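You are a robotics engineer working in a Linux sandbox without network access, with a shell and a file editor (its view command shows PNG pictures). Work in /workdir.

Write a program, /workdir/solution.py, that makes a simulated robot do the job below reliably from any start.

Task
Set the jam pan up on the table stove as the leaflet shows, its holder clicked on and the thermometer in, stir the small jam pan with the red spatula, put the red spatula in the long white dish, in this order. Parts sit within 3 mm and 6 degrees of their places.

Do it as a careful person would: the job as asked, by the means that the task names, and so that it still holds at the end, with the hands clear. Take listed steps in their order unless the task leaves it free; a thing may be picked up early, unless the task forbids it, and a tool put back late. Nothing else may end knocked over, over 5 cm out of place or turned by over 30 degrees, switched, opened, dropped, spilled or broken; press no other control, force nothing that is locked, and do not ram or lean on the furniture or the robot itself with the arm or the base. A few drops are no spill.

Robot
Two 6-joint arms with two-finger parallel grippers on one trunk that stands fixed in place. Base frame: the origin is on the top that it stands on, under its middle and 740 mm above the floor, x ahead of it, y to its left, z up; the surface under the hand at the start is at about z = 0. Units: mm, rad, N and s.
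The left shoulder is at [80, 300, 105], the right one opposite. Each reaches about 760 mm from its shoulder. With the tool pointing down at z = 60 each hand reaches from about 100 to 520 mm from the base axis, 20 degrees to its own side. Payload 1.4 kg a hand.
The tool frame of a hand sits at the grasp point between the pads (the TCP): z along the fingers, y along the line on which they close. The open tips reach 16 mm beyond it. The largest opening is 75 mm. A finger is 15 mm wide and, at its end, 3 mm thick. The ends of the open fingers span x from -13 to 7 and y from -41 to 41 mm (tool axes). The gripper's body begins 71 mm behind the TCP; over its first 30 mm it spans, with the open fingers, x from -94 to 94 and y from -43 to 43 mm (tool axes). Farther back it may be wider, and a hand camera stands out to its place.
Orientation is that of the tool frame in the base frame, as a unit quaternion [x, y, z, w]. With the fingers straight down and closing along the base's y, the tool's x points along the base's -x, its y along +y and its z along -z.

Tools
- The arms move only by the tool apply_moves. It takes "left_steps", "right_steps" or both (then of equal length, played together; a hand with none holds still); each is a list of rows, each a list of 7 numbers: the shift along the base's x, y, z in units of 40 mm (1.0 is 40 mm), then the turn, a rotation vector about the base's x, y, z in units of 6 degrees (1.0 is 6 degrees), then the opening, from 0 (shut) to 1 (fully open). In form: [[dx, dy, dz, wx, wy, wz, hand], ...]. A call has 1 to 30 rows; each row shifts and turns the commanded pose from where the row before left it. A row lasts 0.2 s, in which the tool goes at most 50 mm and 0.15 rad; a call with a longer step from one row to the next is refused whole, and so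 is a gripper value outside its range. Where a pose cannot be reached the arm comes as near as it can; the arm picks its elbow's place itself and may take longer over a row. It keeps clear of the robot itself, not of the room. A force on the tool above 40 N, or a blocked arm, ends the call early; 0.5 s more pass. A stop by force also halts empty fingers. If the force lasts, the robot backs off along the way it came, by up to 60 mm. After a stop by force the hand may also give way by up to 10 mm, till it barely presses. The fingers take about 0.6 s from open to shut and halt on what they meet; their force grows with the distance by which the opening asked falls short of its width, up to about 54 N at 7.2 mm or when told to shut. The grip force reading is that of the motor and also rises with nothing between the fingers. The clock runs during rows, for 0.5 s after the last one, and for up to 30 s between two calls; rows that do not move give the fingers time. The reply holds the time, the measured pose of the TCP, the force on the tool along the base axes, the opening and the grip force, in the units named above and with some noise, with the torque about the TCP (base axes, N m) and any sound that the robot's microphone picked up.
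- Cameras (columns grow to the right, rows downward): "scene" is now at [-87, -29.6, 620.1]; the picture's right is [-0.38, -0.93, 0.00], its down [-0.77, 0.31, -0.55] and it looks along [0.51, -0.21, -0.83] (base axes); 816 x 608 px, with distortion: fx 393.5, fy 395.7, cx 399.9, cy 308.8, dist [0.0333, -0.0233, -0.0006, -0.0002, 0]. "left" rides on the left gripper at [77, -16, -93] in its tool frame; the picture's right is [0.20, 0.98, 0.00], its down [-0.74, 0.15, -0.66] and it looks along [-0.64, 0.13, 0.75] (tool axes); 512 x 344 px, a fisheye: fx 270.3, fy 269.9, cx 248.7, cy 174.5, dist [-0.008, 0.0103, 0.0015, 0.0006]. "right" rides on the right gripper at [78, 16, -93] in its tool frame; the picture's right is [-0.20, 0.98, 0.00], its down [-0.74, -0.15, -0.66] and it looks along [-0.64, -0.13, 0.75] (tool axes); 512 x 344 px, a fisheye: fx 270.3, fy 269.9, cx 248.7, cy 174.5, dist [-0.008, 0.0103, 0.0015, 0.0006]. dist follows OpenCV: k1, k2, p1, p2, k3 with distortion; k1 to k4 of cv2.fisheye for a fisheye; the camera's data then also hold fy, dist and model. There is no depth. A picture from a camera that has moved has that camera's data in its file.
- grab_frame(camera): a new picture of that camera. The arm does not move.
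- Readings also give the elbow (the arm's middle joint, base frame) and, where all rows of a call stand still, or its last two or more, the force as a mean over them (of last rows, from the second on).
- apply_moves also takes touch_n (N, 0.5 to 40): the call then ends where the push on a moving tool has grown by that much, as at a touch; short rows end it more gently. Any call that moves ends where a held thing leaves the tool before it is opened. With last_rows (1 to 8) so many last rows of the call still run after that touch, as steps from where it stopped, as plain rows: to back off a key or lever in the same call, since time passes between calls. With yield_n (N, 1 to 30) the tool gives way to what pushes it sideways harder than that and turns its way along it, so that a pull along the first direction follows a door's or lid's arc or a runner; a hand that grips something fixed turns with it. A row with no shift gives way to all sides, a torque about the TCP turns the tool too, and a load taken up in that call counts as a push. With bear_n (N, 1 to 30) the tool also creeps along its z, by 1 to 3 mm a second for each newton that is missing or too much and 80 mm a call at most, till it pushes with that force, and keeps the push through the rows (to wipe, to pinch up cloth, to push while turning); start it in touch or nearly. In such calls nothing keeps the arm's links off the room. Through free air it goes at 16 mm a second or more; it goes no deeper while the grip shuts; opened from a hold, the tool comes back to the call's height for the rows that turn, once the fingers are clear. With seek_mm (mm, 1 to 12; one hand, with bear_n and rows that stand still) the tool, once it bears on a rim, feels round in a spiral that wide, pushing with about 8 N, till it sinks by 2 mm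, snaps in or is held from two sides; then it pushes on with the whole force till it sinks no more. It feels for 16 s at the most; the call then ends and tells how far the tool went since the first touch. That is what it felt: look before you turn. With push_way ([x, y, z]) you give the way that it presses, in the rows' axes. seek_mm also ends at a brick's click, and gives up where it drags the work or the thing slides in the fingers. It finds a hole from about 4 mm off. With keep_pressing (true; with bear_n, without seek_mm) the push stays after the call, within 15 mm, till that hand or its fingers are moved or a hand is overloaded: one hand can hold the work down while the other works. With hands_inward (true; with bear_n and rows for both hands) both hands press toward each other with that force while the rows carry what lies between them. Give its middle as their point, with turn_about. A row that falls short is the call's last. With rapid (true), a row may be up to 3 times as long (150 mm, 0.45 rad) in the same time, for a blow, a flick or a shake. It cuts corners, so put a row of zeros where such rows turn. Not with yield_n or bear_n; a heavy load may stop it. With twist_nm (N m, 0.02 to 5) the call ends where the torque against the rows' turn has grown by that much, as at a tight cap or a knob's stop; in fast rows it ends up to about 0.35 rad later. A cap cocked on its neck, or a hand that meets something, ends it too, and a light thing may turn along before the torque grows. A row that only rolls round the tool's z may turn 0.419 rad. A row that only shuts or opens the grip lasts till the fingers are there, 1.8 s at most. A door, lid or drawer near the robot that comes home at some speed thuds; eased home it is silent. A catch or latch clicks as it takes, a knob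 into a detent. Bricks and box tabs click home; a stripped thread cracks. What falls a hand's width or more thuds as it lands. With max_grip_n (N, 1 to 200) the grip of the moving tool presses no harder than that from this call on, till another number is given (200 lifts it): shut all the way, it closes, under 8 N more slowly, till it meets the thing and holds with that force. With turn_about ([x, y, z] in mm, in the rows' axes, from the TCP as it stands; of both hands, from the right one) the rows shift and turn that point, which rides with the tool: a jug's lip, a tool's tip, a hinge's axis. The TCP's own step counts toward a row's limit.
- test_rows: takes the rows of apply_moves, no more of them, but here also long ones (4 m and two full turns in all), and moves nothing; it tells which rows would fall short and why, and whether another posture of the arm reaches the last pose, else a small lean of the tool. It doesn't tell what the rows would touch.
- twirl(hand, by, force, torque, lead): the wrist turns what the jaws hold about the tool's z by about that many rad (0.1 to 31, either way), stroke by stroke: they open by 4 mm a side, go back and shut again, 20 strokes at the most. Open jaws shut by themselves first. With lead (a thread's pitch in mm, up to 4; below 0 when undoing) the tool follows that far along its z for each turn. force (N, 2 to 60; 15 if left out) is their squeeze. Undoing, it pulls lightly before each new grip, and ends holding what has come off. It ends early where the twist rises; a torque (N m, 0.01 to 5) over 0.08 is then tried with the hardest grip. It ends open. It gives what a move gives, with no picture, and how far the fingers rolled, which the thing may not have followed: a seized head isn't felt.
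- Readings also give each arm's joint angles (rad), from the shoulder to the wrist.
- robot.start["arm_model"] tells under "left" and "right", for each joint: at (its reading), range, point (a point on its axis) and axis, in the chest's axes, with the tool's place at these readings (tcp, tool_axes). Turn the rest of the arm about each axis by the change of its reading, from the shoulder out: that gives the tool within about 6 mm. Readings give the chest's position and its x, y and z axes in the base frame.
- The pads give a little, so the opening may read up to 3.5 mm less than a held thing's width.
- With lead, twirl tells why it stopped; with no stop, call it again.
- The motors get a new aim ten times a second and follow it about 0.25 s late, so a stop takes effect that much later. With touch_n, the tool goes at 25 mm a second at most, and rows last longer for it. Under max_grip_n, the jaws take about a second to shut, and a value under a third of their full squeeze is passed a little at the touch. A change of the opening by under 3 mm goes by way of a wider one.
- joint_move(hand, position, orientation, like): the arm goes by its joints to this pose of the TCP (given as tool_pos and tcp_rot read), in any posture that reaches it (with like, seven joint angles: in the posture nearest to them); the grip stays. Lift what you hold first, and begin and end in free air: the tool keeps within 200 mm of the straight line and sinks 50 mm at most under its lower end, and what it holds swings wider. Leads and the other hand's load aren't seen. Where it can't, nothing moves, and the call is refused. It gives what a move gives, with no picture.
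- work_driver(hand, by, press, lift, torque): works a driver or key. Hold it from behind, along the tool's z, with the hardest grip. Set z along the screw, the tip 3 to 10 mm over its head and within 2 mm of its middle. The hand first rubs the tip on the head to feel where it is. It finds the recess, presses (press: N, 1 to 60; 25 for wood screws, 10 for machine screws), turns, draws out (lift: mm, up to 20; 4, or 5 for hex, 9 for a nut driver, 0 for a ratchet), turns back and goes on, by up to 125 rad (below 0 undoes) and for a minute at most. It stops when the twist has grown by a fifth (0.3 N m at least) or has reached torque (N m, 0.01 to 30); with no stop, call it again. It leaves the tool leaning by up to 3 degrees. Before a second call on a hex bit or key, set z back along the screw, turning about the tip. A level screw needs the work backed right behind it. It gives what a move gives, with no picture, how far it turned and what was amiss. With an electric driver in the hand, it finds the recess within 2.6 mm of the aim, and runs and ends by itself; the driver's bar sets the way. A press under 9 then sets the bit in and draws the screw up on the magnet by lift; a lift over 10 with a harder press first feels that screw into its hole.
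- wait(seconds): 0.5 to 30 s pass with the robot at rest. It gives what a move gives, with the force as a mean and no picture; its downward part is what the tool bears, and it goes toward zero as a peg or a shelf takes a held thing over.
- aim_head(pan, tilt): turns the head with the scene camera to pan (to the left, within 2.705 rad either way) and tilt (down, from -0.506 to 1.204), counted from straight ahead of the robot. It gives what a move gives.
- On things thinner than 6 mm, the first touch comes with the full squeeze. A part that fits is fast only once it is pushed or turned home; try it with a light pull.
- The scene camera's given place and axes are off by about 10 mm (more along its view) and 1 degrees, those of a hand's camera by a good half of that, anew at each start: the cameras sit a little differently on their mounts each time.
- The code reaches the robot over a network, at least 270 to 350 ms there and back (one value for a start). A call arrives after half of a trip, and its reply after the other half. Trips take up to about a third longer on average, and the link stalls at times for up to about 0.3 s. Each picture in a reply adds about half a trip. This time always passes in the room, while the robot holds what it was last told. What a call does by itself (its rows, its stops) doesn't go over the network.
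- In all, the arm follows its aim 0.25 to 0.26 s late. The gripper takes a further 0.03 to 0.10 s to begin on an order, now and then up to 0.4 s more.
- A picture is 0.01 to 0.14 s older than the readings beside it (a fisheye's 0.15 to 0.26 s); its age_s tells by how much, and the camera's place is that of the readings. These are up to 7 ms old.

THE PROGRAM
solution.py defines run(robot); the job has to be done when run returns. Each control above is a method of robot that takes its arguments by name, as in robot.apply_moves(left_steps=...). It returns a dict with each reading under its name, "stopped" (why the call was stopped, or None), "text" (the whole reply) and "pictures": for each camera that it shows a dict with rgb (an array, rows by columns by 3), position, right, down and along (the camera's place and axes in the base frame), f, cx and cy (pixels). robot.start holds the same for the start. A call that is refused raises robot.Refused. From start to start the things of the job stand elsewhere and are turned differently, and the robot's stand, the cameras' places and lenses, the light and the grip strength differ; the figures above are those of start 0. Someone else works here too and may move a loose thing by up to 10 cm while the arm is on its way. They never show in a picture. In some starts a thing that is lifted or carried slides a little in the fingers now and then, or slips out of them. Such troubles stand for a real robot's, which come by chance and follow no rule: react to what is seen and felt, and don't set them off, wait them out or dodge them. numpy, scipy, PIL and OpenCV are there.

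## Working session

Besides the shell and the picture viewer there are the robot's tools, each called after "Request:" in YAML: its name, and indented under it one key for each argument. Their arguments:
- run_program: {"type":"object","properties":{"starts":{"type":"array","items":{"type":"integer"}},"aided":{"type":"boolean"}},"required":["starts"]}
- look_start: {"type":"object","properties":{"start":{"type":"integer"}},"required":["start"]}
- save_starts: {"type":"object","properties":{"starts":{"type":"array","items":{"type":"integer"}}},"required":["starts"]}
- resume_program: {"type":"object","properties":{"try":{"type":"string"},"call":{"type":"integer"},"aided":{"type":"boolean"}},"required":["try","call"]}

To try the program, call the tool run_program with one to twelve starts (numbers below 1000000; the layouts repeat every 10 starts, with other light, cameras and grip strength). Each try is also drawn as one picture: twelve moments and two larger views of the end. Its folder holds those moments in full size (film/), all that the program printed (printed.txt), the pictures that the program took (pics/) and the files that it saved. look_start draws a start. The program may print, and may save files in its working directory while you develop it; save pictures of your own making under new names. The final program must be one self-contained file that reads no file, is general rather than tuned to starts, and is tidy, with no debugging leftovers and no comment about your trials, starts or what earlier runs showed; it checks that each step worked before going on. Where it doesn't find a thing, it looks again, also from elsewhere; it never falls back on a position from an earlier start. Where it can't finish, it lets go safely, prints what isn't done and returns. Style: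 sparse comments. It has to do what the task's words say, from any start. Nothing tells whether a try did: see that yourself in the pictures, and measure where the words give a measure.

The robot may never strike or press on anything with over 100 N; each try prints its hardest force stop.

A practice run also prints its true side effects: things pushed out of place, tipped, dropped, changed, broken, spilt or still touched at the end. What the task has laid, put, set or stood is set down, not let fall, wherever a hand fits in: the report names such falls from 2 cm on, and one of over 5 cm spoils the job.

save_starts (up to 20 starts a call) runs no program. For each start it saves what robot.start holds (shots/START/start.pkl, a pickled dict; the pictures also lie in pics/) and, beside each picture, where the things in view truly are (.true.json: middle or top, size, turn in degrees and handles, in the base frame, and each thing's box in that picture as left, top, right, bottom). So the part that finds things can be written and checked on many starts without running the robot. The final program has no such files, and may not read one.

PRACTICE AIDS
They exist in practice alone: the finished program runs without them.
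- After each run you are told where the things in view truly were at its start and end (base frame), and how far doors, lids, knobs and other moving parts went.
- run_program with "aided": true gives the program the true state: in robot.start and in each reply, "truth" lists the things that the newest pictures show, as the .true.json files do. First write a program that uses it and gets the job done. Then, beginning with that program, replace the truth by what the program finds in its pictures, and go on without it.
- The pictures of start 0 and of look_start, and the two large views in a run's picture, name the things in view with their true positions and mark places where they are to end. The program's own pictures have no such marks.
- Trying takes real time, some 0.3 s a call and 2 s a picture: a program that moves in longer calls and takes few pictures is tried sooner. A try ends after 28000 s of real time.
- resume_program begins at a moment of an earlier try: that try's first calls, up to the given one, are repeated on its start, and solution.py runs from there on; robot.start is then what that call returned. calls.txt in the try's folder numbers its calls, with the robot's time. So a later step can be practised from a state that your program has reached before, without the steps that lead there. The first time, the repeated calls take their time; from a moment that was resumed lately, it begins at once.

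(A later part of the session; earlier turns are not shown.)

```bash
cd /workdir && cat src/p6_move.py src/p7_job.py
```

```text
# Moving

FRICTION = np.radians([0.42, 0.8, 0.9, 0.75, 0.85, 0.85])
STIFFNESS = np.array([80, 80, 80, 20, 10, 10])
LEAST_STEP = np.radians([0.03, 0.04, 0.04, 0.06, 0.08, 0.15])


class Arm:
    """One arm. Its joints are soft and sticky, so each is led by a learnt offset and friction."""

    def __init__(self, robot, world, hand):
        self.robot, self.world, self.hand = robot, world, hand
        self.aim, self.jaws = read_pose(robot.start, hand), 75.0
        self.lead = np.c_[np.zeros(6), FRICTION]
        self.doubt = np.tile(np.eye(2) * (0.3 * DEG) ** 2, (6, 1, 1))
        self.bearing, self.heard = 0.0, ""

    def play(self, aims, **options):
        rows = []
        for T in aims:
            step = np.r_[(T - self.aim)[:3, 3] / 40, six(T @ inv(self.aim))[3:] / (6 * DEG)]
            parts = int(max(norm(step[:3]) / 1.24, norm(step[3:]) / 1.42)) + 1
            rows += [(step / parts).tolist() + [float(self.jaws / 75)]] * parts
            self.aim = T
        for first in range(0, len(rows), 30):
            try:
                reply = self.robot.apply_moves(**{self.hand + "_steps": rows[first:first + 30]}, **options)
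            except self.robot.Refused as refusal:
                self.halt(refusal)
            self.world.read(reply)
            self.heard += reply["text"]
            if reply["stopped"]:
                self.halt(reply["stopped"])

    def halt(self, reason):
        """Takes the present pose for the aim after a call that ended early."""
        self.aim = fk(self.hand, self.world.q[self.hand])
        self.doubt[:, 0, 0] += DEG ** 2
        raise Trouble(f"the {self.hand} arm stopped: {reason}")

    def yielding(self, q):
        """How far the joints give way under the force that the hand bears on its load."""
        world, riders = self.world, self.world.riders(self.hand)
        at = xf(world.local[riders[0]], MESH[riders[0]].middle)[0] if riders else np.zeros(3)
        return torques(self.hand, q, [(6, self.bearing, at)]) / STIFFNESS

    def follow(self, path, pace=1.0, free=True):
        """Goes through postures and comes to rest on the last; free tells that nothing is touched."""
        world, hand = self.world, self.hand
        path = np.vstack([world.posture(hand), path])
        path = np.concatenate(np.linspace(path[:-1], path[1:], 5, axis=1))
        steps = np.diff(fk(hand, path), axis=0)
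        effort = np.r_[0, np.max([norm(steps[:, :3, 3], axis=1) / 44, norm(steps[:, :3, :3], axis=(1, 2)) / 0.19,
                                  np.abs(np.diff(path, axis=0)).max(1) / 0.2], 0).cumsum()] / pace
        calls = int(effort[-1] / 22) + 1
        count = int(effort[-1] / calls + min(effort[-1], 2)) + 1
        speeds = np.minimum(np.arange(1, count + 1), np.arange(count, 0, -1)).clip(0, 3)
        for call in range(calls):
            at = (call + speeds.cumsum() / speeds.sum()) * effort[-1] / calls
            self.drive(np.array([np.interp(at, effort, column) for column in path.T]).T, free)

    def drive(self, postures, free):
        world, hand = self.world, self.hand
        before, at, way, aims = world.q[hand], world.posture(hand), np.zeros(6), []
        for q in postures:
            going = np.abs(q - at) > LEAST_STEP
            way[going], at[going] = np.sign(q - at)[going], q[going]
            motors = at - world.bend(hand, at - world.bend(hand, at)) + BACKLASH * way
            motors = np.where(way == 0, before, motors)
            slack = motors + self.lead[:, 0] - self.yielding(q)
            aims.append(slack + self.lead[:, 1] * way)
        aims = np.clip(aims + [aims[-1], aims[-1], slack], Q_LOW + 0.005, Q_HIGH - 0.005)
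        self.play(fk(hand, aims))
        self.last = before, motors, way, aims
        if free:
            self.learn(motors - world.q[hand], way, np.abs(motors - before).max())

    def learn(self, shortfall, way, distance):
        self.doubt += np.eye(2) * DEG ** 2 * (0.04 ** 2 + 0.15 ** 2 * min(distance / 0.4, 1))
        for j in np.flatnonzero(way):
            h = np.array([1, way[j]])
            gain = self.doubt[j] @ h / (h @ self.doubt[j] @ h + (0.04 * DEG) ** 2)
            self.lead[j] += gain * np.clip(shortfall[j], -2 * DEG, 2 * DEG)
            self.doubt[j] -= np.outer(gain, h @ self.doubt[j])
        self.lead[:, 1] = self.lead[:, 1].clip(0.4 * FRICTION, 3 * FRICTION)

    def glide(self, T, pace=0.4, free=True):
        """Goes to a true tool pose in a straight line."""
        here = self.world[self.hand]
        path, margin = self.world.reach(self.hand, here @ twist(np.linspace(0, six(inv(here) @ T), 7)[1:]))
        if margin.min() < -0.2:
            raise Trouble(f"the {self.hand} arm does not reach")
        self.follow(path, pace, free)

    def grip(self, opening, force=200):
        self.jaws = opening
        self.play([self.aim], max_grip_n=force)


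# The job

CAMERAS = ("scene", *SIDE)
SURVEY = np.radians([(-20, -18, 98, 80, 95, 20), (5, -10, 90, 80, 90, 0), (30, -18, 98, 80, 85, -20)])
# base: what a part's place is on; rise: from how high it goes down into it; press: how far beyond it is aimed.
Seat = namedtuple("Seat", "base poses costs rise press")
SEATS = {
    "crown": Seat("stove", lifted(PLATE), 0, 21, 2),
    "lid": Seat("crown", shift(z=10.2) @ turn(UP, circle(24)), 0, 11, 1.5),
    "support": Seat("stove", shift(z=PLATE) @ turn(UP, circle(4) + PI / 4), 0, 8, 2),
    "pan": Seat("stove", lifted(PLATE + 35.4), 0, 12, 2),
    "holder": Seat("pan", shift(0, 71.3) @ lifted(58.7), 0, 21, 2),
    "thermometer": Seat("holder", shift(0, -6.35, -54.7) @ turn(UP, circle(2)), [0, 12], 90, 1)}

UPRIGHT = shift(0, -5, 10) @ turn(UP, circle(24))
LAID = np.array([turn(UP, way) @ turn(X_AXIS, pitch * DEG) @ LYING @ turn(UP, face + roll * DEG) @ shift(z=-125)
                 for way, pitch, face, roll in product((PI / 2, -PI / 2), (2, 4), (0, PI), range(-30, 31, 10))])
LAID_HEIGHTS = DISH_FLOOR + 1.5 - xf(LAID, MESH["spatula"].corners)[..., 2].min(1)
LAID = shift(z=LAID_HEIGHTS) @ LAID


def apart(A, B, points, weights=(1, 1, 1)):
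    return norm((xf(A, points) - xf(B, points)) * weights, axis=-1).max(-1)


class Cook:
    def __init__(self, robot):
        self.robot, self.world = robot, World(robot.start)
        self.planner = Planner(self.world)
        self.arms = {hand: Arm(robot, self.world, hand) for hand in SIDE}

    def picture(self, camera):
        return self.robot.grab_frame(camera=camera)["pictures"][camera]

    def snap(self, camera):
        return self.world.shot(camera, self.picture(camera))

    def look(self, cameras, names):
        """Measures things in new pictures; gives those that were seen."""
        return {name for camera in cameras for name in self.world.observe(self.snap(camera), names)}

    def travel(self, hand, q):
        self.arms[hand].follow(self.planner.route(hand, q), 0.45 if "pan" in self.world.riders(hand) else 1)

    def approach(self, hand, T, watched=None):
        """Brings a hand to a pose; the other one makes room, and turns its camera on a point to be watched."""
        world, planner, other = self.world, self.planner, OTHER[hand]
        q = planner.within_limits(hand, world.reach(hand, T)[0])
        way = np.linspace(world.posture(hand), q, 7)[1:]
        if not world.riders(other) and planner.freedom(other, way)(world.posture(other)[None])[0] < 35:
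            self.travel(other, planner.lookout(other, T[:3, 3], way, False))
        self.travel(hand, q)
        if watched is not None:
            self.arms[other].jaws = 75
            self.travel(other, planner.lookout(other, watched))

    def survey(self):
        world, views = self.world, []
        for hand, arm in self.arms.items():
            arm.glide(shift(z=25) @ world[hand], free=False)
        for posture in SURVEY:
            for hand in SIDE:
                self.travel(hand, posture)
            views += [(camera, self.picture(camera), dict(world.q)) for camera in CAMERAS]
        for camera in CAMERAS:
            pictures = [picture for source, picture, _ in views if source == camera]
            world.gains[camera] = white_balance(pictures)
            if camera in SIDE:
                world.find_mount(camera, pictures)
        shots = [world.shot(*view) for view in views]
        for name in list(MESH)[:5]:
            locate(world, shots[::3], name, PARTS[name].rests)
        for shot in shots:
            world.observe(world.recall(shot))
        for name in MESH:
            if name not in world.local:
                locate(world, shots, name, PARTS[name].rests)
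        review(world, shots, MESH)
        for name in MESH:
            if name not in world.local:
                self.search(name)
        self.planner.map_room()

    def search(self, name):
        """Looks for a thing, first near where it was, then from other places and everywhere."""
        world, shots = self.world, []
        former = {name: world[name]} if name in world.local else {}
        near = world.middle(name) * [1, 1, 0] if former else None
        for attempt in range(5):
            near = near if attempt < 3 else None
            for hand in SIDE:
                if attempt and not world.riders(hand):
                    point = [380, 300 * SIDE[hand] + RANDOM.uniform(-350, 350), 0] if near is None else near
                    self.arms[hand].jaws = 75
                    self.travel(hand, self.planner.lookout(hand, point + RANDOM.normal(0, 30, 3) + 100 * UP))
            shots = shots[-3:] + [self.snap(camera) for camera in CAMERAS]
            if locate(world, shots, name, PARTS[name].rests, near):
                return review(world, shots, [name], former)
        raise Trouble(f"the {name} is nowhere to be seen")

    def recover(self, trouble):
        """Gets the hands free after a mishap, and finds what has gone astray."""
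        world = self.world
        lost = [trouble.name] if isinstance(trouble, Lost) else []
        self.planner.meetings.clear()
        for hand, arm in self.arms.items():
            for name in world.riders(hand)[:1]:
                world.loosen(name, 6, 12)
                if name in self.look([hand, "scene"], [name]) or world.opening[hand] > 1.5:
                    lost = [other for other in lost if other != name]
                else:
                    world.attach(name, None, 0, 0)
                    arm.bearing = 0
                    arm.grip(75)
                    lost = [name]
        for name in lost:
            self.search(name)
        self.planner.map_room()

    def persist(self, step, *arguments):
        for attempt in range(6):
            try:
                if attempt:
                    self.recover(last)
                return step(*arguments)
            except Trouble as trouble:
                last = trouble
        raise last

    def steer(self, hand, target, look, points, tolerance, weights=(1, 1, 1)):
        """Moves and looks by turns till points on the tool are where a target pose has them."""
        for attempt in range(8):
            if attempt == 0 or error > tolerance * (1 + 0.12 * attempt):
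                self.arms[hand].glide(target())
                look()
                error = apart(self.world[hand], target(), points, weights)
            else:
                return
        raise Trouble(f"the {hand} hand does not settle")

    def sight(self, names, cameras, helpers=()):
        """Looks with some cameras, and with the others too till all named things have been seen."""
        missing = set(names) - self.look(cameras, [*names, *helpers])
        for camera in CAMERAS:
            if missing and camera not in cameras:
                missing -= self.look([camera], [*names, *helpers])
        if missing:
            raise Lost(min(missing, key=names.index))

    def take(self, name, hand, k):
        world, arm, grip = self.world, self.arms[hand], GRIPS[name]
        giver, tips = world.holder_of(name), np.array([(0, -20, 12), (0, 20, 12)])

        def look():
            self.sight([name], [hand])

        def target(back):
            return lambda: world[name] @ grip.grasps[k] @ shift(z=-back)

        arm.jaws = min(grip.widths[k] + 22, 75)
        self.approach(hand, target(55)())
        look()
        if apart(world[hand], target(55)(), tips) > 30:
            return
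        self.steer(hand, target(25), look, tips, 2.5)
        self.steer(hand, target(0), look, tips, 1.2)
        arm.grip(0, grip.force)
        if abs(world.opening[hand] + 1.5 - grip.widths[k]) > 4.5:
            self.release(hand, grip.opening)
            raise Trouble(f"the fingers missed the {name}")
        world.attach(name, hand, 1.5, 2)
        if giver:
            self.release(giver)
        else:
            arm.bearing = grip.weight
            arm.glide(shift(z=30) @ world[hand], 0.3)
        world.loosen(name, 1, 2)
        look()

    def release(self, hand, opening=None):
        arm = self.arms[hand]
        arm.grip(opening or min(self.world.opening[hand] + 20, 75))
        arm.glide(self.world[hand] @ BACK_OFF)

    def put(self, name, hand, base, place, rise, press, tolerance):
        """Sets a held thing down at a place on a base."""
        world, arm = self.world, self.arms[hand]
        skin = MESH[name].skin
        heights = xf(place, skin)[:, 2]
        foot = skin[heights < heights.min() + 12]
        watched = xf(world[base] @ place, foot).mean(0) + rise * UP if name in ("pan", "thermometer") and base else None

        def look():
            world.loosen(name, 0.3, 0.3)
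            self.sight([name, base or name], [hand] if watched is None else [hand, OTHER[hand]],
                       ["stove", "pan"] if base in ("holder", "crown") else [])

        def target(height):
            return lambda: shift(z=height) @ world[base] @ place @ inv(world.local[name])

        self.approach(hand, target(rise + 15)(), watched)
        world.loosen(name, 1, 1)
        look()
        self.steer(hand, target(rise), look, xf(world.local[name], foot), tolerance, (1, 1, 0.4))
        arm.heard = ""
        arm.glide(target(-press)(), 0.25, False)
        if base == "pan":
            self.click(arm, target(-press)())
        look()
        arm.bearing = 0
        arm.glide(world[hand], free=False)
        world.attach(name, base, 1, 2)
        self.release(hand)
        look()

    def click(self, arm, T):
        for newtons in (4, 8, 12, 17, 24):
            if "click" not in arm.heard:
                arm.bearing = -newtons
                arm.glide(T, free=False)

    def bring(self, name, goal, afterwards=None):
        """Takes a thing and changes grasps till a goal is in reach; gives the hand and the goal's index."""
        for _ in range(12):
            kind, hand, k, place = self.planner.plan(name, goal(), afterwards)
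            if kind == "finish":
                return hand, k
            if kind == "take":
                self.take(name, hand, k)
            elif kind == "rest":
                self.put(name, hand, None, place, 12, 3, 4)
            else:
                self.approach(hand, place @ inv(self.world.local[name]))
                self.take(name, OTHER[hand], k)
        raise Trouble(f"the {name} does not come into the right grasp")

    def fit(self, name):
        world, seat = self.world, SEATS[name]
        hand, k = self.bring(name, lambda: Places(world[seat.base] @ seat.poses, seat.costs, lifted(0, seat.rise + 10)))
        self.put(name, hand, seat.base, seat.poses[k], seat.rise, seat.press, 0.9)

    def in_dish(self):
        return Places(self.world["dish"] @ LAID, 0.15 * (LAID_HEIGHTS - 10), lifted(0, 30))

    def stir(self):
        world, skin = self.world, MESH["spatula"].skin
        sweep = shift([30, -30, 0, 0, 0], [0, 0, 30, -30, 0], [0, 0, 0, 0, 90])
        hand, k = self.bring("spatula", lambda: Places(world["pan"] @ UPRIGHT, 0, sweep), self.in_dish())
        arm = self.arms[hand]

        def tool(offset):
            return world["pan"] @ offset @ UPRIGHT[k] @ inv(world.local["spatula"])

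        def look():
            self.sight(["spatula", "pan"], [OTHER[hand], "scene"], ["stove"])

        self.approach(hand, tool(shift(z=90)), world.middle("pan") + 70 * UP)
        world.loosen("spatula", 1, 2)
        look()
        self.steer(hand, lambda: tool(shift(z=70)), look, xf(world.local["spatula"], skin[skin[:, 2] < 10]), 3)
        angles, radii = circle(24), np.arange(16, 60, 2)
        offsets = shift(np.outer(np.cos(angles), radii), np.outer(np.sin(angles), radii), 50)
        room = self.planner.clearance(xf_balls(world["pan"] @ offsets @ UPRIGHT[k], dots(skin)), ["spatula"])
        reach = gaussian_filter1d(1.0 * radii[np.argmin(room > 14, 1)], 1, mode="wrap")
        ring = tool(shift(reach * np.cos(angles), reach * np.sin(angles)))
        arm.glide(tool(shift()), free=False)
        arm.follow(np.tile(self.planner.within_limits(hand, world.reach(hand, ring)[0]), (6, 1)), 0.4, False)
        arm.glide(tool(shift()), free=False)
        arm.glide(tool(shift(z=90)))

    def lay(self):
        hand, k = self.bring("spatula", self.in_dish)
        self.put("spatula", hand, "dish", LAID[k], 18, 0, 3)


def run(robot):
    cook = Cook(robot)
    cook.survey()
    for name in SEATS:
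        cook.persist(cook.fit, name)
    cook.persist(cook.stir)
    cook.persist(cook.lay)
```

```bash
cd /workdir && cat src/p3_see.py
```

```text
# Pictures

# Middle and width of each paint in log lightness and in Lab chroma over lightness.
PAINTS = {
    "black": ([3.1, 0.03, 0.11], [0.6, 0.2, 0.28]), "brass": ([3.9, 0.13, 0.67], [1.0, 0.24, 0.18]),
    "cream": ([4.15, -0.01, 0.18], [0.9, 0.1, 0.15]), "purple": ([3.95, 0.14, -0.02], [0.8, 0.11, 0.22]),
    "red": ([3.8, 0.76, 0.52], [0.9, 0.33, 0.28]), "steel": ([4.1, 0.02, 0.09], [0.8, 0.11, 0.18]),
    "white": ([4.35, 0.0, 0.12], [0.65, 0.09, 0.15])}
Fit = namedtuple("Fit", "T information score border count share")


def tone(lab):
    light = np.maximum(lab[..., :1], 0) + 16
    return np.concatenate([np.log(light), lab[..., 1:] / light], -1)


def likeness(tones, middle, width):
    return 1 / (1 + np.sum(((tones - np.float32(middle)) / np.float32(width)) ** 2, -1) ** 2)


def white_balance(pictures):
    """Gains that bring the brightest pale spots of a camera's pictures to a standard off-white."""
    rgb = np.concatenate([cv2.blur(np.float32(picture["rgb"]), (3, 3))[::3, ::3].reshape(-1, 3) for picture in pictures])
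    rgb = rgb[(rgb.max(1) < 250) & (rgb.min(1) > 0.62 * rgb.max(1))]
    return np.array([0.74, 0.72, 0.66]) / np.median(rgb[rgb[:, 1] >= np.percentile(rgb[:, 1], 92)], axis=0)


def behind(P, tris):
    """Which points a closed mesh hides; both are given in the camera's frame."""
    a, b, c = tris[:, 0], tris[:, 1], tris[:, 2]
    out = np.zeros(len(P), bool)
    rays = unit(tris.reshape(-1, 3))
    axis = unit(rays.min(0) + rays.max(0))
    widest = (rays @ axis).min()
    near = unit(P) @ axis >= (widest if widest > 0 else -1)
    if near.any():
        volume = np.sum(a * np.cross(b, c), 1)
        k = volume < -1e-3
        Q = np.float32(P[near] - 0.6 * unit(P[near]))
        u, v, w = (Q @ np.float32(np.cross(m[k], n[k]) / volume[k, None]).T for m, n in ((b, c), (c, a), (a, b)))
        out[near] = ((u >= 0) & (v >= 0) & (w >= 0) & (u + v + w > 1)).any(1)
    return out


def camera_pose(picture):
    axes = np.array([picture["right"], picture["down"], picture["along"]], float).T
    return pose(Rotation.from_matrix(axes).as_matrix(), picture["position"])


class Shot:
    """One picture with its lens, and what of the robot stands in its view."""

    def __init__(self, camera, picture, gains):
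        self.camera, self.T, self.q = camera, camera_pose(picture), {}
        rgb = np.float32(picture["rgb"] * gains).clip(0, 1)
        self.lab = cv2.GaussianBlur(cv2.cvtColor(rgb, cv2.COLOR_RGB2Lab), (0, 0), 0.6)
        self.f = np.array([picture["f"], picture.get("fy", picture["f"])], float)
        self.c = np.array([picture["cx"], picture["cy"]], float)
        self.k = np.r_[np.asarray(picture.get("dist", []), float), np.zeros(5)][:5]
        self.fisheye = picture.get("model") == "fisheye"
        self.size = np.array(self.lab.shape[1::-1])
        self.gripper = np.zeros(self.lab.shape[:2], np.uint8)
        self.robot_tris, self.balls = [], np.zeros((0, 4))

    def lens(self, P):
        k = self.k
        if self.fisheye:
            r = np.hypot(P[..., 0], P[..., 1]) + 1e-9
            t = np.arctan2(r, P[..., 2])
            s = np.minimum(t, 1.3) ** 2
            u = P[..., :2] * (t * (1 + s * (k[0] + s * (k[1] + s * (k[2] + s * k[3])))) / r)[..., None]
        else:
            x, y = (P[..., i] / np.maximum(P[..., 2], 1e-3) for i in (0, 1))
            s = np.minimum(x * x + y * y, 2.5)
            g = 1 + s * (k[0] + s * (k[1] + s * k[4]))
            u = np.stack([x * g + 2 * k[2] * x * y + k[3] * (s + 2 * x * x),
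                          y * g + 2 * k[3] * x * y + k[2] * (s + 2 * y * y)], -1)
        return u * self.f + self.c

    def inside(self, P, border=4):
        uv = self.lens(P)
        ok = (P[..., 2] > 20) & (uv > border).all(-1) & (uv < self.size - 1 - border).all(-1)
        return ok & (norm(uv - self.c, axis=-1) < (284 - border if self.fisheye else 1.4 * self.f[0]))

    def under_gripper(self, uv):
        u, v = np.moveaxis(np.clip(np.rint(uv), 0, self.size - 1).astype(int), -1, 0)
        return self.gripper[v, u] > 0

    def under_arm(self, P):
        centres, radii = self.balls[:, :3], self.balls[:, 3] + 6
        along = unit(P) @ centres.T
        return ((np.sum(centres ** 2, 1) - along ** 2 < radii ** 2) & (along > radii)
                & (along < norm(P, axis=-1, keepdims=True))).any(-1)


class Outline:
    """The visible edge points of a mesh at the pose T in the camera's frame."""

    def __init__(self, shot, mesh, T, screens=(), most=500, near=False):
        P, D, N, paints = mesh.edge_points(inv(T)[:3, 3], 2.5 / shot.f[0], most)
        Q = xf(T, P)
        k = np.flatnonzero(~behind(Q, xf(T, mesh.tris)))
        whole = len(k)
        k = k[shot.inside(Q[k])]
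        k = k[~shot.under_arm(Q[k])]
        k = k[~(shot.under_gripper(shot.lens(Q[k])) & ((paints[k] == "black") | (norm(Q[k], axis=1) > 140)))]
        for tris in screens:
            k = k[~behind(Q[k], tris)]
        self.shot, self.count, self.share = shot, len(k), len(k) / max(whole, 1)
        self.P, self.paints, self.rim, self.range = P[k], paints[k], N[k].any(1), norm(Q[k], axis=1)
        self.uv = shot.lens(Q[k])
        slope = np.stack([(shot.lens(Q[k] + 0.01 * axis) - self.uv) / 0.01 for axis in T[:3, :3].T], -1)
        along = unit(np.einsum("ijk,ik->ij", slope, D[k]))
        normal = along[:, ::-1] * [-1, 1]
        g = np.einsum("ij,ijk->ik", normal, slope)
        outward = np.where(np.sum(g * N[k], 1) < 0, -1, 1)[:, None]
        self.along, self.normal, self.J = along, normal * outward, np.c_[g, np.cross(self.P, g)] * outward

    def scan(self, reach):
        """Contrast, and how like the wanted edge it is, at each half pixel across each point."""
        at = self.uv[:, None] + np.arange(-reach - 2, reach + 2.1, 0.5)[:, None] * self.normal[:, None]
        a, b, c = (cv2.remap(self.shot.lab, np.float32(at + side * self.along[:, None]), None, cv2.INTER_CUBIC,
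                             borderMode=cv2.BORDER_REPLICATE) for side in (-1.2, 0, 1.2))
        lab, askew = (a + b + c) / 3, np.sum((a - c)[:, 4:-4] ** 2, 2)
        contrast = norm(lab[:, 6:-2] + lab[:, 5:-3] - lab[:, 3:-5] - lab[:, 2:-6], axis=2) / 3
        like = self.likeness(lab)
        within, without = like[:, :-8], like[:, 8:]
        match = np.where(self.rim[:, None], within * (1 - 0.4 * without), np.maximum(within, without))
        contrast[self.shot.under_gripper(at[:, 4:-4]) & (self.range[:, None] > 140)] = 0
        return contrast, contrast ** 2 / (contrast ** 2 + askew + 2.5) * (0.3 + 0.7 * match)

    def border(self):
        """How clearly the paint ends at the silhouette."""
        at = self.uv[:, None] + np.array([-3, -2, -1, 2.5, 4])[:, None] * self.normal[:, None]
        like = self.likeness(cv2.remap(self.shot.lab, np.float32(at), None, cv2.INTER_LINEAR))
        step = (like[:, :3].max(1) - like[:, 3:].mean(1)).clip(0.03)
        groups = [self.rim & (self.paints == paint) for paint in set(self.paints)]
        logs = [np.log(step[k].mean()) for k in groups if k.sum() > 0.12 * self.rim.sum()]
        return np.exp(np.mean(logs)) if logs else 0.0

    def likeness(self, lab):
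        return likeness(tone(lab), *np.moveaxis(np.array([PAINTS[paint] for paint in self.paints])[:, None], 2, 0))

    def offsets(self, width):
        """How far the best nearby edge lies from each point, in pixels, and how good it is."""
        contrast, quality = self.scan(5)
        steps = np.arange(-4.5, 4.6, 0.5)
        a, b, c = contrast[:, :-2], contrast[:, 1:-1], contrast[:, 2:]
        quality = quality[:, 1:-1] * ((b >= a) & (b > c))
        best = np.argmax(quality * b ** 0.3 * np.exp(-0.5 * (steps / width) ** 2), 1)
        a, b, c, quality = (v[np.arange(self.count), best] for v in (a, b, c, quality))
        return steps[best] + np.clip(0.25 * (a - c) / np.minimum(a - 2 * b + c, -1e-6), -0.3, 0.3), quality


def search(outline, scatter, penalty):
    """The twist, drawn from about scatter, that lays an outline best on the picture's edges."""
    root = np.linalg.cholesky(scatter)
    reach = int(min(3 * norm(outline.J @ root) / outline.count ** 0.5 + 3, 70))
    quality = outline.scan(reach)[1]
    keep = np.arange(0, outline.count, 1 + outline.count // 200)
    quality, J = quality[keep], outline.J[keep]
    mean, rows = np.zeros(6), np.arange(len(keep))[:, None]
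    for _ in range(6):
        blur = max(0.5 * norm(J @ root) / len(keep) ** 0.5, 0.5)
        soft = gaussian_filter1d(maximum_filter1d(quality, 2 * int(blur) + 1), blur)
        soft[:, [0, -1]] = soft.mean(1, keepdims=True)
        x = mean + RANDOM.normal(size=(900, 6)) @ root.T
        columns = np.clip(2 * (J @ x.T + reach) + 0.5, 0, 4 * reach).astype(int)
        best = x[np.argsort(penalty(x) - soft[rows, columns].mean(0))[:40]]
        mean, root = best.mean(0), np.linalg.cholesky(1.2 * np.cov(best.T) + 1e-6 * scatter)
    return mean


def align(trace, T0, cov):
    """Fits a pose near T0 to a picture; trace gives the outline for a pose."""
    T, scatter, prior = T0, cov, np.linalg.inv(cov)
    outline = trace(T)
    while outline.count >= 12 and np.sum(outline.J @ scatter * outline.J) > outline.count:
        x0 = six(inv(T0) @ T)
        T = T @ twist(search(outline, scatter, lambda x: 0.002 * np.sum((x + x0) @ prior * (x + x0), 1)))
        outline, scatter = trace(T), scatter * 0.12
    for width in (2.0, 1.2):
        if outline.count < 12:
            return None
        r, quality = outline.offsets(width)
        sigma = np.hypot(0.4, 0.3 * outline.shot.f[0] / outline.range)
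        x0, x = six(inv(T0) @ T), np.zeros(6)
        for _ in range(4):
            agree = 1 / (1 + ((r - outline.J @ x) / (width * sigma)) ** 2)
            weight = quality * agree / sigma ** 2 * 1.2 / outline.count ** 0.5
            information = outline.J.T @ (outline.J * weight[:, None])
            x = np.linalg.solve(information + prior, outline.J.T @ (weight * r) - prior @ x0)
        score = np.mean(quality * np.exp(-0.5 * ((r - outline.J @ x) / (2 * sigma)) ** 2))
        T = T @ twist(x)
        fit = Fit(T, information, score, outline.border(), outline.count, outline.share)
        outline = trace(T) if width > 1.5 else outline
    return fit


# What the robot believes

class World:
    """A tree of frames (cameras, arms, things) whose errors share one Kalman filter."""

    def __init__(self, start):
        names = ["scene camera", *MESH] + [h + part for h in SIDE for part in ("", " base", " joints", " sag", " camera")]
        self.slot = {name: slice(6 * i, 6 * i + 6) for i, name in enumerate(names)}
        self.P = np.zeros((6 * len(names),) * 2)
        self.local, self.parent, self.values = {}, {}, {}
        self.q, self.link_q, self.opening, self.told_mount, self.gains = {}, {}, {}, {}, {}
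        self.put("scene camera", camera_pose(start["pictures"]["scene"]), spread([8, 8, 14], 0.8))
        for hand in SIDE:
            tool = read_pose(start, hand)
            self.q[hand] = self.link_q[hand] = ik(hand, tool)[0]
            self.opening[hand] = start[hand + "_opening"]
            self.told_mount[hand] = inv(tool) @ camera_pose(start["pictures"][hand])
            for part, mean, deviation in ((" joints", [0, 0.5, 0.5, 0, 0, 0], [0.45, 0.7, 0.7, 2.6, 1.8, 2.6]),
                                          (" sag", [0, 0.04, 0, 0.3, 0.7, 0.5], [0.01, 0.04, 0.04, 0.2, 0.2, 0.3])):
                self.values[hand + part] = np.radians(mean)
                self.P[self.slot[hand + part], self.slot[hand + part]] = np.diag(np.radians(deviation) ** 2)
            self.put(hand + " base", turn(Y_AXIS, -DEG), spread([11, 3.5, 3], [0.25, 0.5, 0.05]))
            self.put(hand, np.eye(4), TOOL_NOISE, hand + " base")
            self.put(hand + " camera", MOUNT[hand], spread([4, 4, 8], 0.5), hand)

    def put(self, name, local, cov, parent=None):
        s = self.slot[name]
        self.local[name], self.parent[name] = local, parent
        self.P[s], self.P[:, s] = 0, 0
        self.P[s, s] = cov

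    def chain(self, name):
        """A frame's pose, and how its twist in the base frame depends on the filter's state."""
        if name is None:
            return np.eye(4), np.zeros((6, len(self.P)))
        T, J = self.chain(self.parent[name])
        if name in SIDE:
            frames = link_frames(name, self.posture(name))
            J[:, self.slot[name + " joints"]] = adjoint(T) @ joint_twists(name, frames)
            J[:, self.slot[name + " sag"]] = J[:, self.slot[name + " joints"]] * own_load(name, self.q[name])
            T = T @ frames[-1] @ TOOL_OFFSET
        T = T @ self.local[name]
        J[:, self.slot[name]] = adjoint(T)
        return T, J

    def __getitem__(self, name):
        if name in SIDE:
            return self.tool(name, self.posture(name))
        return self[self.parent[name]] @ self.local[name] if name else np.eye(4)

    def bend(self, hand, q):
        """How far the joints truly stand beyond their readings."""
        return self.values[hand + " joints"] + self.values[hand + " sag"] * own_load(hand, q)

    def posture(self, hand):
        return self.link_q[hand] + self.bend(hand, self.q[hand])

    def tool(self, hand, q):
        return self.local[hand + " base"] @ fk(hand, q) @ TOOL_OFFSET @ self.local[hand]

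    def reach(self, hand, T):
        """Postures for true tool poses, and their least distance to a limit (below 0: out of reach)."""
        q, room = ik(hand, inv(self.local[hand + " base"]) @ T @ inv(TOOL_OFFSET @ self.local[hand]))
        motors = q - self.values[hand + " joints"]
        return q, np.minimum(np.minimum(motors - Q_LOW, Q_HIGH - motors).min(-1), room / 100)

    def balls(self, hand, q, carried=np.zeros((0, 4))):
        return xf_balls(self.local[hand + " base"], arm_balls(hand, q, carried))

    def read(self, reply):
        for hand in SIDE:
            self.moved(hand, ik(hand, read_pose(reply, hand))[0])
            self.opening[hand] = reply[hand + "_opening"]

    def moved(self, hand, q):
        s, keep = self.slot[hand], np.exp(-np.abs(q - self.q[hand]).max() / 0.5)
        self.q[hand], self.link_q[hand] = q, np.clip(self.link_q[hand], q - BACKLASH, q + BACKLASH)
        self.local[hand] = twist(keep * six(self.local[hand]))
        self.P[s] *= keep
        self.P[:, s] *= keep
        self.P[s, s] += (1 - keep ** 2) * TOOL_NOISE

    def things(self):
        return [name for name in MESH if name in self.local]

    def holder_of(self, name):
        return self.parent[name] if self.parent[name] in SIDE else None

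    def riders(self, frame):
        """The things that move with a frame."""
        direct = [name for name in self.things() if self.parent[name] == frame]
        return direct + [name for child in direct for name in self.riders(child)]

    def middle(self, name):
        return xf(self[name], MESH[name].middle)[0]

    def looseness(self, name, mm, degrees):
        """A thing's own covariance for sliding on what it stands on, or between the fingers."""
        if self.parent[name] in SIDE:
            A, cov = adjoint(inv(self.local[name])), spread([mm, 0.3 * mm, mm], [0.5 * degrees, degrees, 0.5 * degrees])
        else:
            A = adjoint(inv(self[name]) @ pose(p=self.middle(name)))
            height, tilt = np.minimum(PARTS[name].slack, (mm, degrees))
            cov = spread([mm, mm, height], [tilt, tilt, degrees])
        return A @ cov @ A.T

    def enter(self, name, T, mm, degrees, parent=None):
        self.put(name, inv(self[parent]) @ T, 0, parent)
        self.loosen(name, mm, degrees)

    def attach(self, name, parent, mm, degrees, spin=0.0):
        """Lets a thing ride on another frame, turned about its own axis by spin."""
        T, H, _ = self.relative(parent, name)
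        F = np.eye(len(self.P))
        F[self.slot[name]] = adjoint(turn(UP, -spin)) @ H
        self.local[name], self.parent[name], self.P = T @ turn(UP, spin), parent, F @ self.P @ F.T
        self.loosen(name, mm, degrees)

    def loosen(self, name, mm, degrees):
        self.P[self.slot[name], self.slot[name]] += self.looseness(name, mm, degrees)

    def relative(self, frame, name):
        """A thing's pose in a frame, how its own twist depends on the state, and that twist's covariance."""
        (A, JA), (B, JB) = self.chain(frame), self.chain(name)
        H = adjoint(inv(B)) @ (JB - JA)
        return inv(A) @ B, H, H @ self.P @ H.T + spread(0.01, 0.001)

    def correct(self, frame, name, fit):
        for _ in range(3):
            T, H, S = self.relative(frame, name)
            error = six(inv(T) @ fit.T)
            weight = np.linalg.solve(np.eye(6) + fit.information @ S, fit.information)
            if error @ weight @ error < 30:
                break
            self.loosen(name, max(norm(error[:3]), 1), max(norm(error[3:]) / DEG, 1))
        gain = self.P @ H.T @ weight
        self.P -= gain @ H @ self.P
        self.P = (self.P + self.P.T) / 2
        step = gain @ error
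        for key in self.local:
            self.local[key] = self.local[key] @ twist(step[self.slot[key]])
        for key in self.values:
            self.values[key] = self.values[key] + step[self.slot[key]]

    def fingers(self, hand):
        return {side: shift(0, side * self.opening[hand] / 2) for side in FINGERS}

    def find_mount(self, hand, pictures):
        """Measures where a hand's camera sits from the outline of its open fingers."""
        mesh = Mesh(*((xf(T, FINGERS[side].tris.reshape(-1, 3)), np.arange(FINGERS[side].tris.size // 3).reshape(-1, 3),
                       "black") for side, T in self.fingers(hand).items()))
        mesh.sharp[:] = False
        cuff, A = Mesh(box(-80, 8, -70, 70, -130, -44, "black")), adjoint(MOUNT[hand])
        fits = [align(lambda T: Outline(shot, mesh, T, [xf(T, cuff.tris)], 900), inv(MOUNT[hand]),
                      A @ spread([4, 4, 8], 0.4) @ A.T)
                for shot in 2 * [Shot(hand, picture, self.gains[hand]) for picture in pictures]]
        fit = max(filter(None, fits), key=lambda fit: fit.score)
        self.put(hand + " camera", inv(fit.T), spread(0.25, 0.08), hand)

    def shot(self, camera, picture, q=None):
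        shot = Shot(camera + " camera", picture, self.gains[camera])
        shot.q = dict(q or self.q)
        if camera in SIDE:
            shot.q[camera] = ik(camera, camera_pose(picture) @ inv(self.told_mount[camera]))[0]
        self.recall(shot)
        view = inv(shot.T)
        for hand in SIDE:
            tool = view @ self[hand]
            tris = [xf(tool @ T, FINGERS[side].tris) for side, T in self.fingers(hand).items()]
            shot.robot_tris += tris
            balls = xf_balls(view, self.balls(hand, self.posture(hand)))
            shot.balls = np.r_[shot.balls, balls[:10] if hand == camera else balls]
            if hand == camera:
                for corners in np.concatenate(tris + [xf(tool, PALM.tris)]):
                    rim = np.concatenate(np.linspace(corners, np.roll(corners, -1, 0), 8, axis=1))
                    if (rim[:, 2] > 5).any():
                        cv2.fillPoly(shot.gripper, [np.int32(np.rint(shot.lens(rim[rim[:, 2] > 5])))], 1)
                shot.gripper = cv2.dilate(shot.gripper, np.ones((7, 7), np.uint8))
        return shot

    def recall(self, shot):
        """Goes back to the arms' postures of an earlier picture."""
        for hand in SIDE:
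            self.moved(hand, shot.q[hand])
        shot.T = self[shot.camera]
        return shot

    def screens(self, shot, name):
        view = inv(shot.T)
        return shot.robot_tris + [xf(view @ self[other], MESH[other].tris) for other in self.things() if other != name]

    def tracer(self, shot, name):
        screens = self.screens(shot, name)
        return lambda T: Outline(shot, MESH[name], T, screens)

    def measure(self, shot, name, wide=True):
        T, _, S = self.relative(shot.camera, name)
        trace = self.tracer(shot, name)
        fit = align(trace, T, 2 * S + self.looseness(name, 0.7, 0.7))
        if wide and fit and fit.share > 0.3 and merit(name, fit) < 0.95:
            other = align(trace, T, 2 * S + self.looseness(name, 7, 5))
            if merit(name, other) > merit(name, fit) + 0.12 and other.share > 0.3:
                return other
        return fit

    def observe(self, shot, names=None):
        """Corrects the beliefs by a picture, beginning with what shows best; gives the fits that were believed."""
        names, seen = [name for name in names or MESH if name in self.local], {}
        fits = {name: self.measure(shot, name) for name in names}
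        order = sorted((name for name in names if fits[name]), key=lambda name: -evidence(name, fits[name]))
        for name in order:
            fit = self.measure(shot, name) if seen else fits[name]
            T, _, S = self.relative(shot.camera, name)
            doubt = np.trace(S[:3, :3]) ** 0.5 / MESH[name].radius
            if merit(name, fit) > (0.4 if self.holder_of(name) else 0.55) and fit.share > min(0.15 + 2 * doubt, 0.45):
                self.loosen(name, 0.1, 0.1)
                self.correct(shot.camera, name, fit)
                seen[name], shot.T = fit, self[shot.camera]
        return seen


def merit(name, fit):
    """How well a fit matches; about 1 where the thing truly is."""
    return fit.score * fit.border ** 0.35 / PARTS[name].clarity if fit else 0.0


def evidence(name, fit):
    return (merit(name, fit) - 0.5) * (fit.count * fit.share) ** 0.5
```

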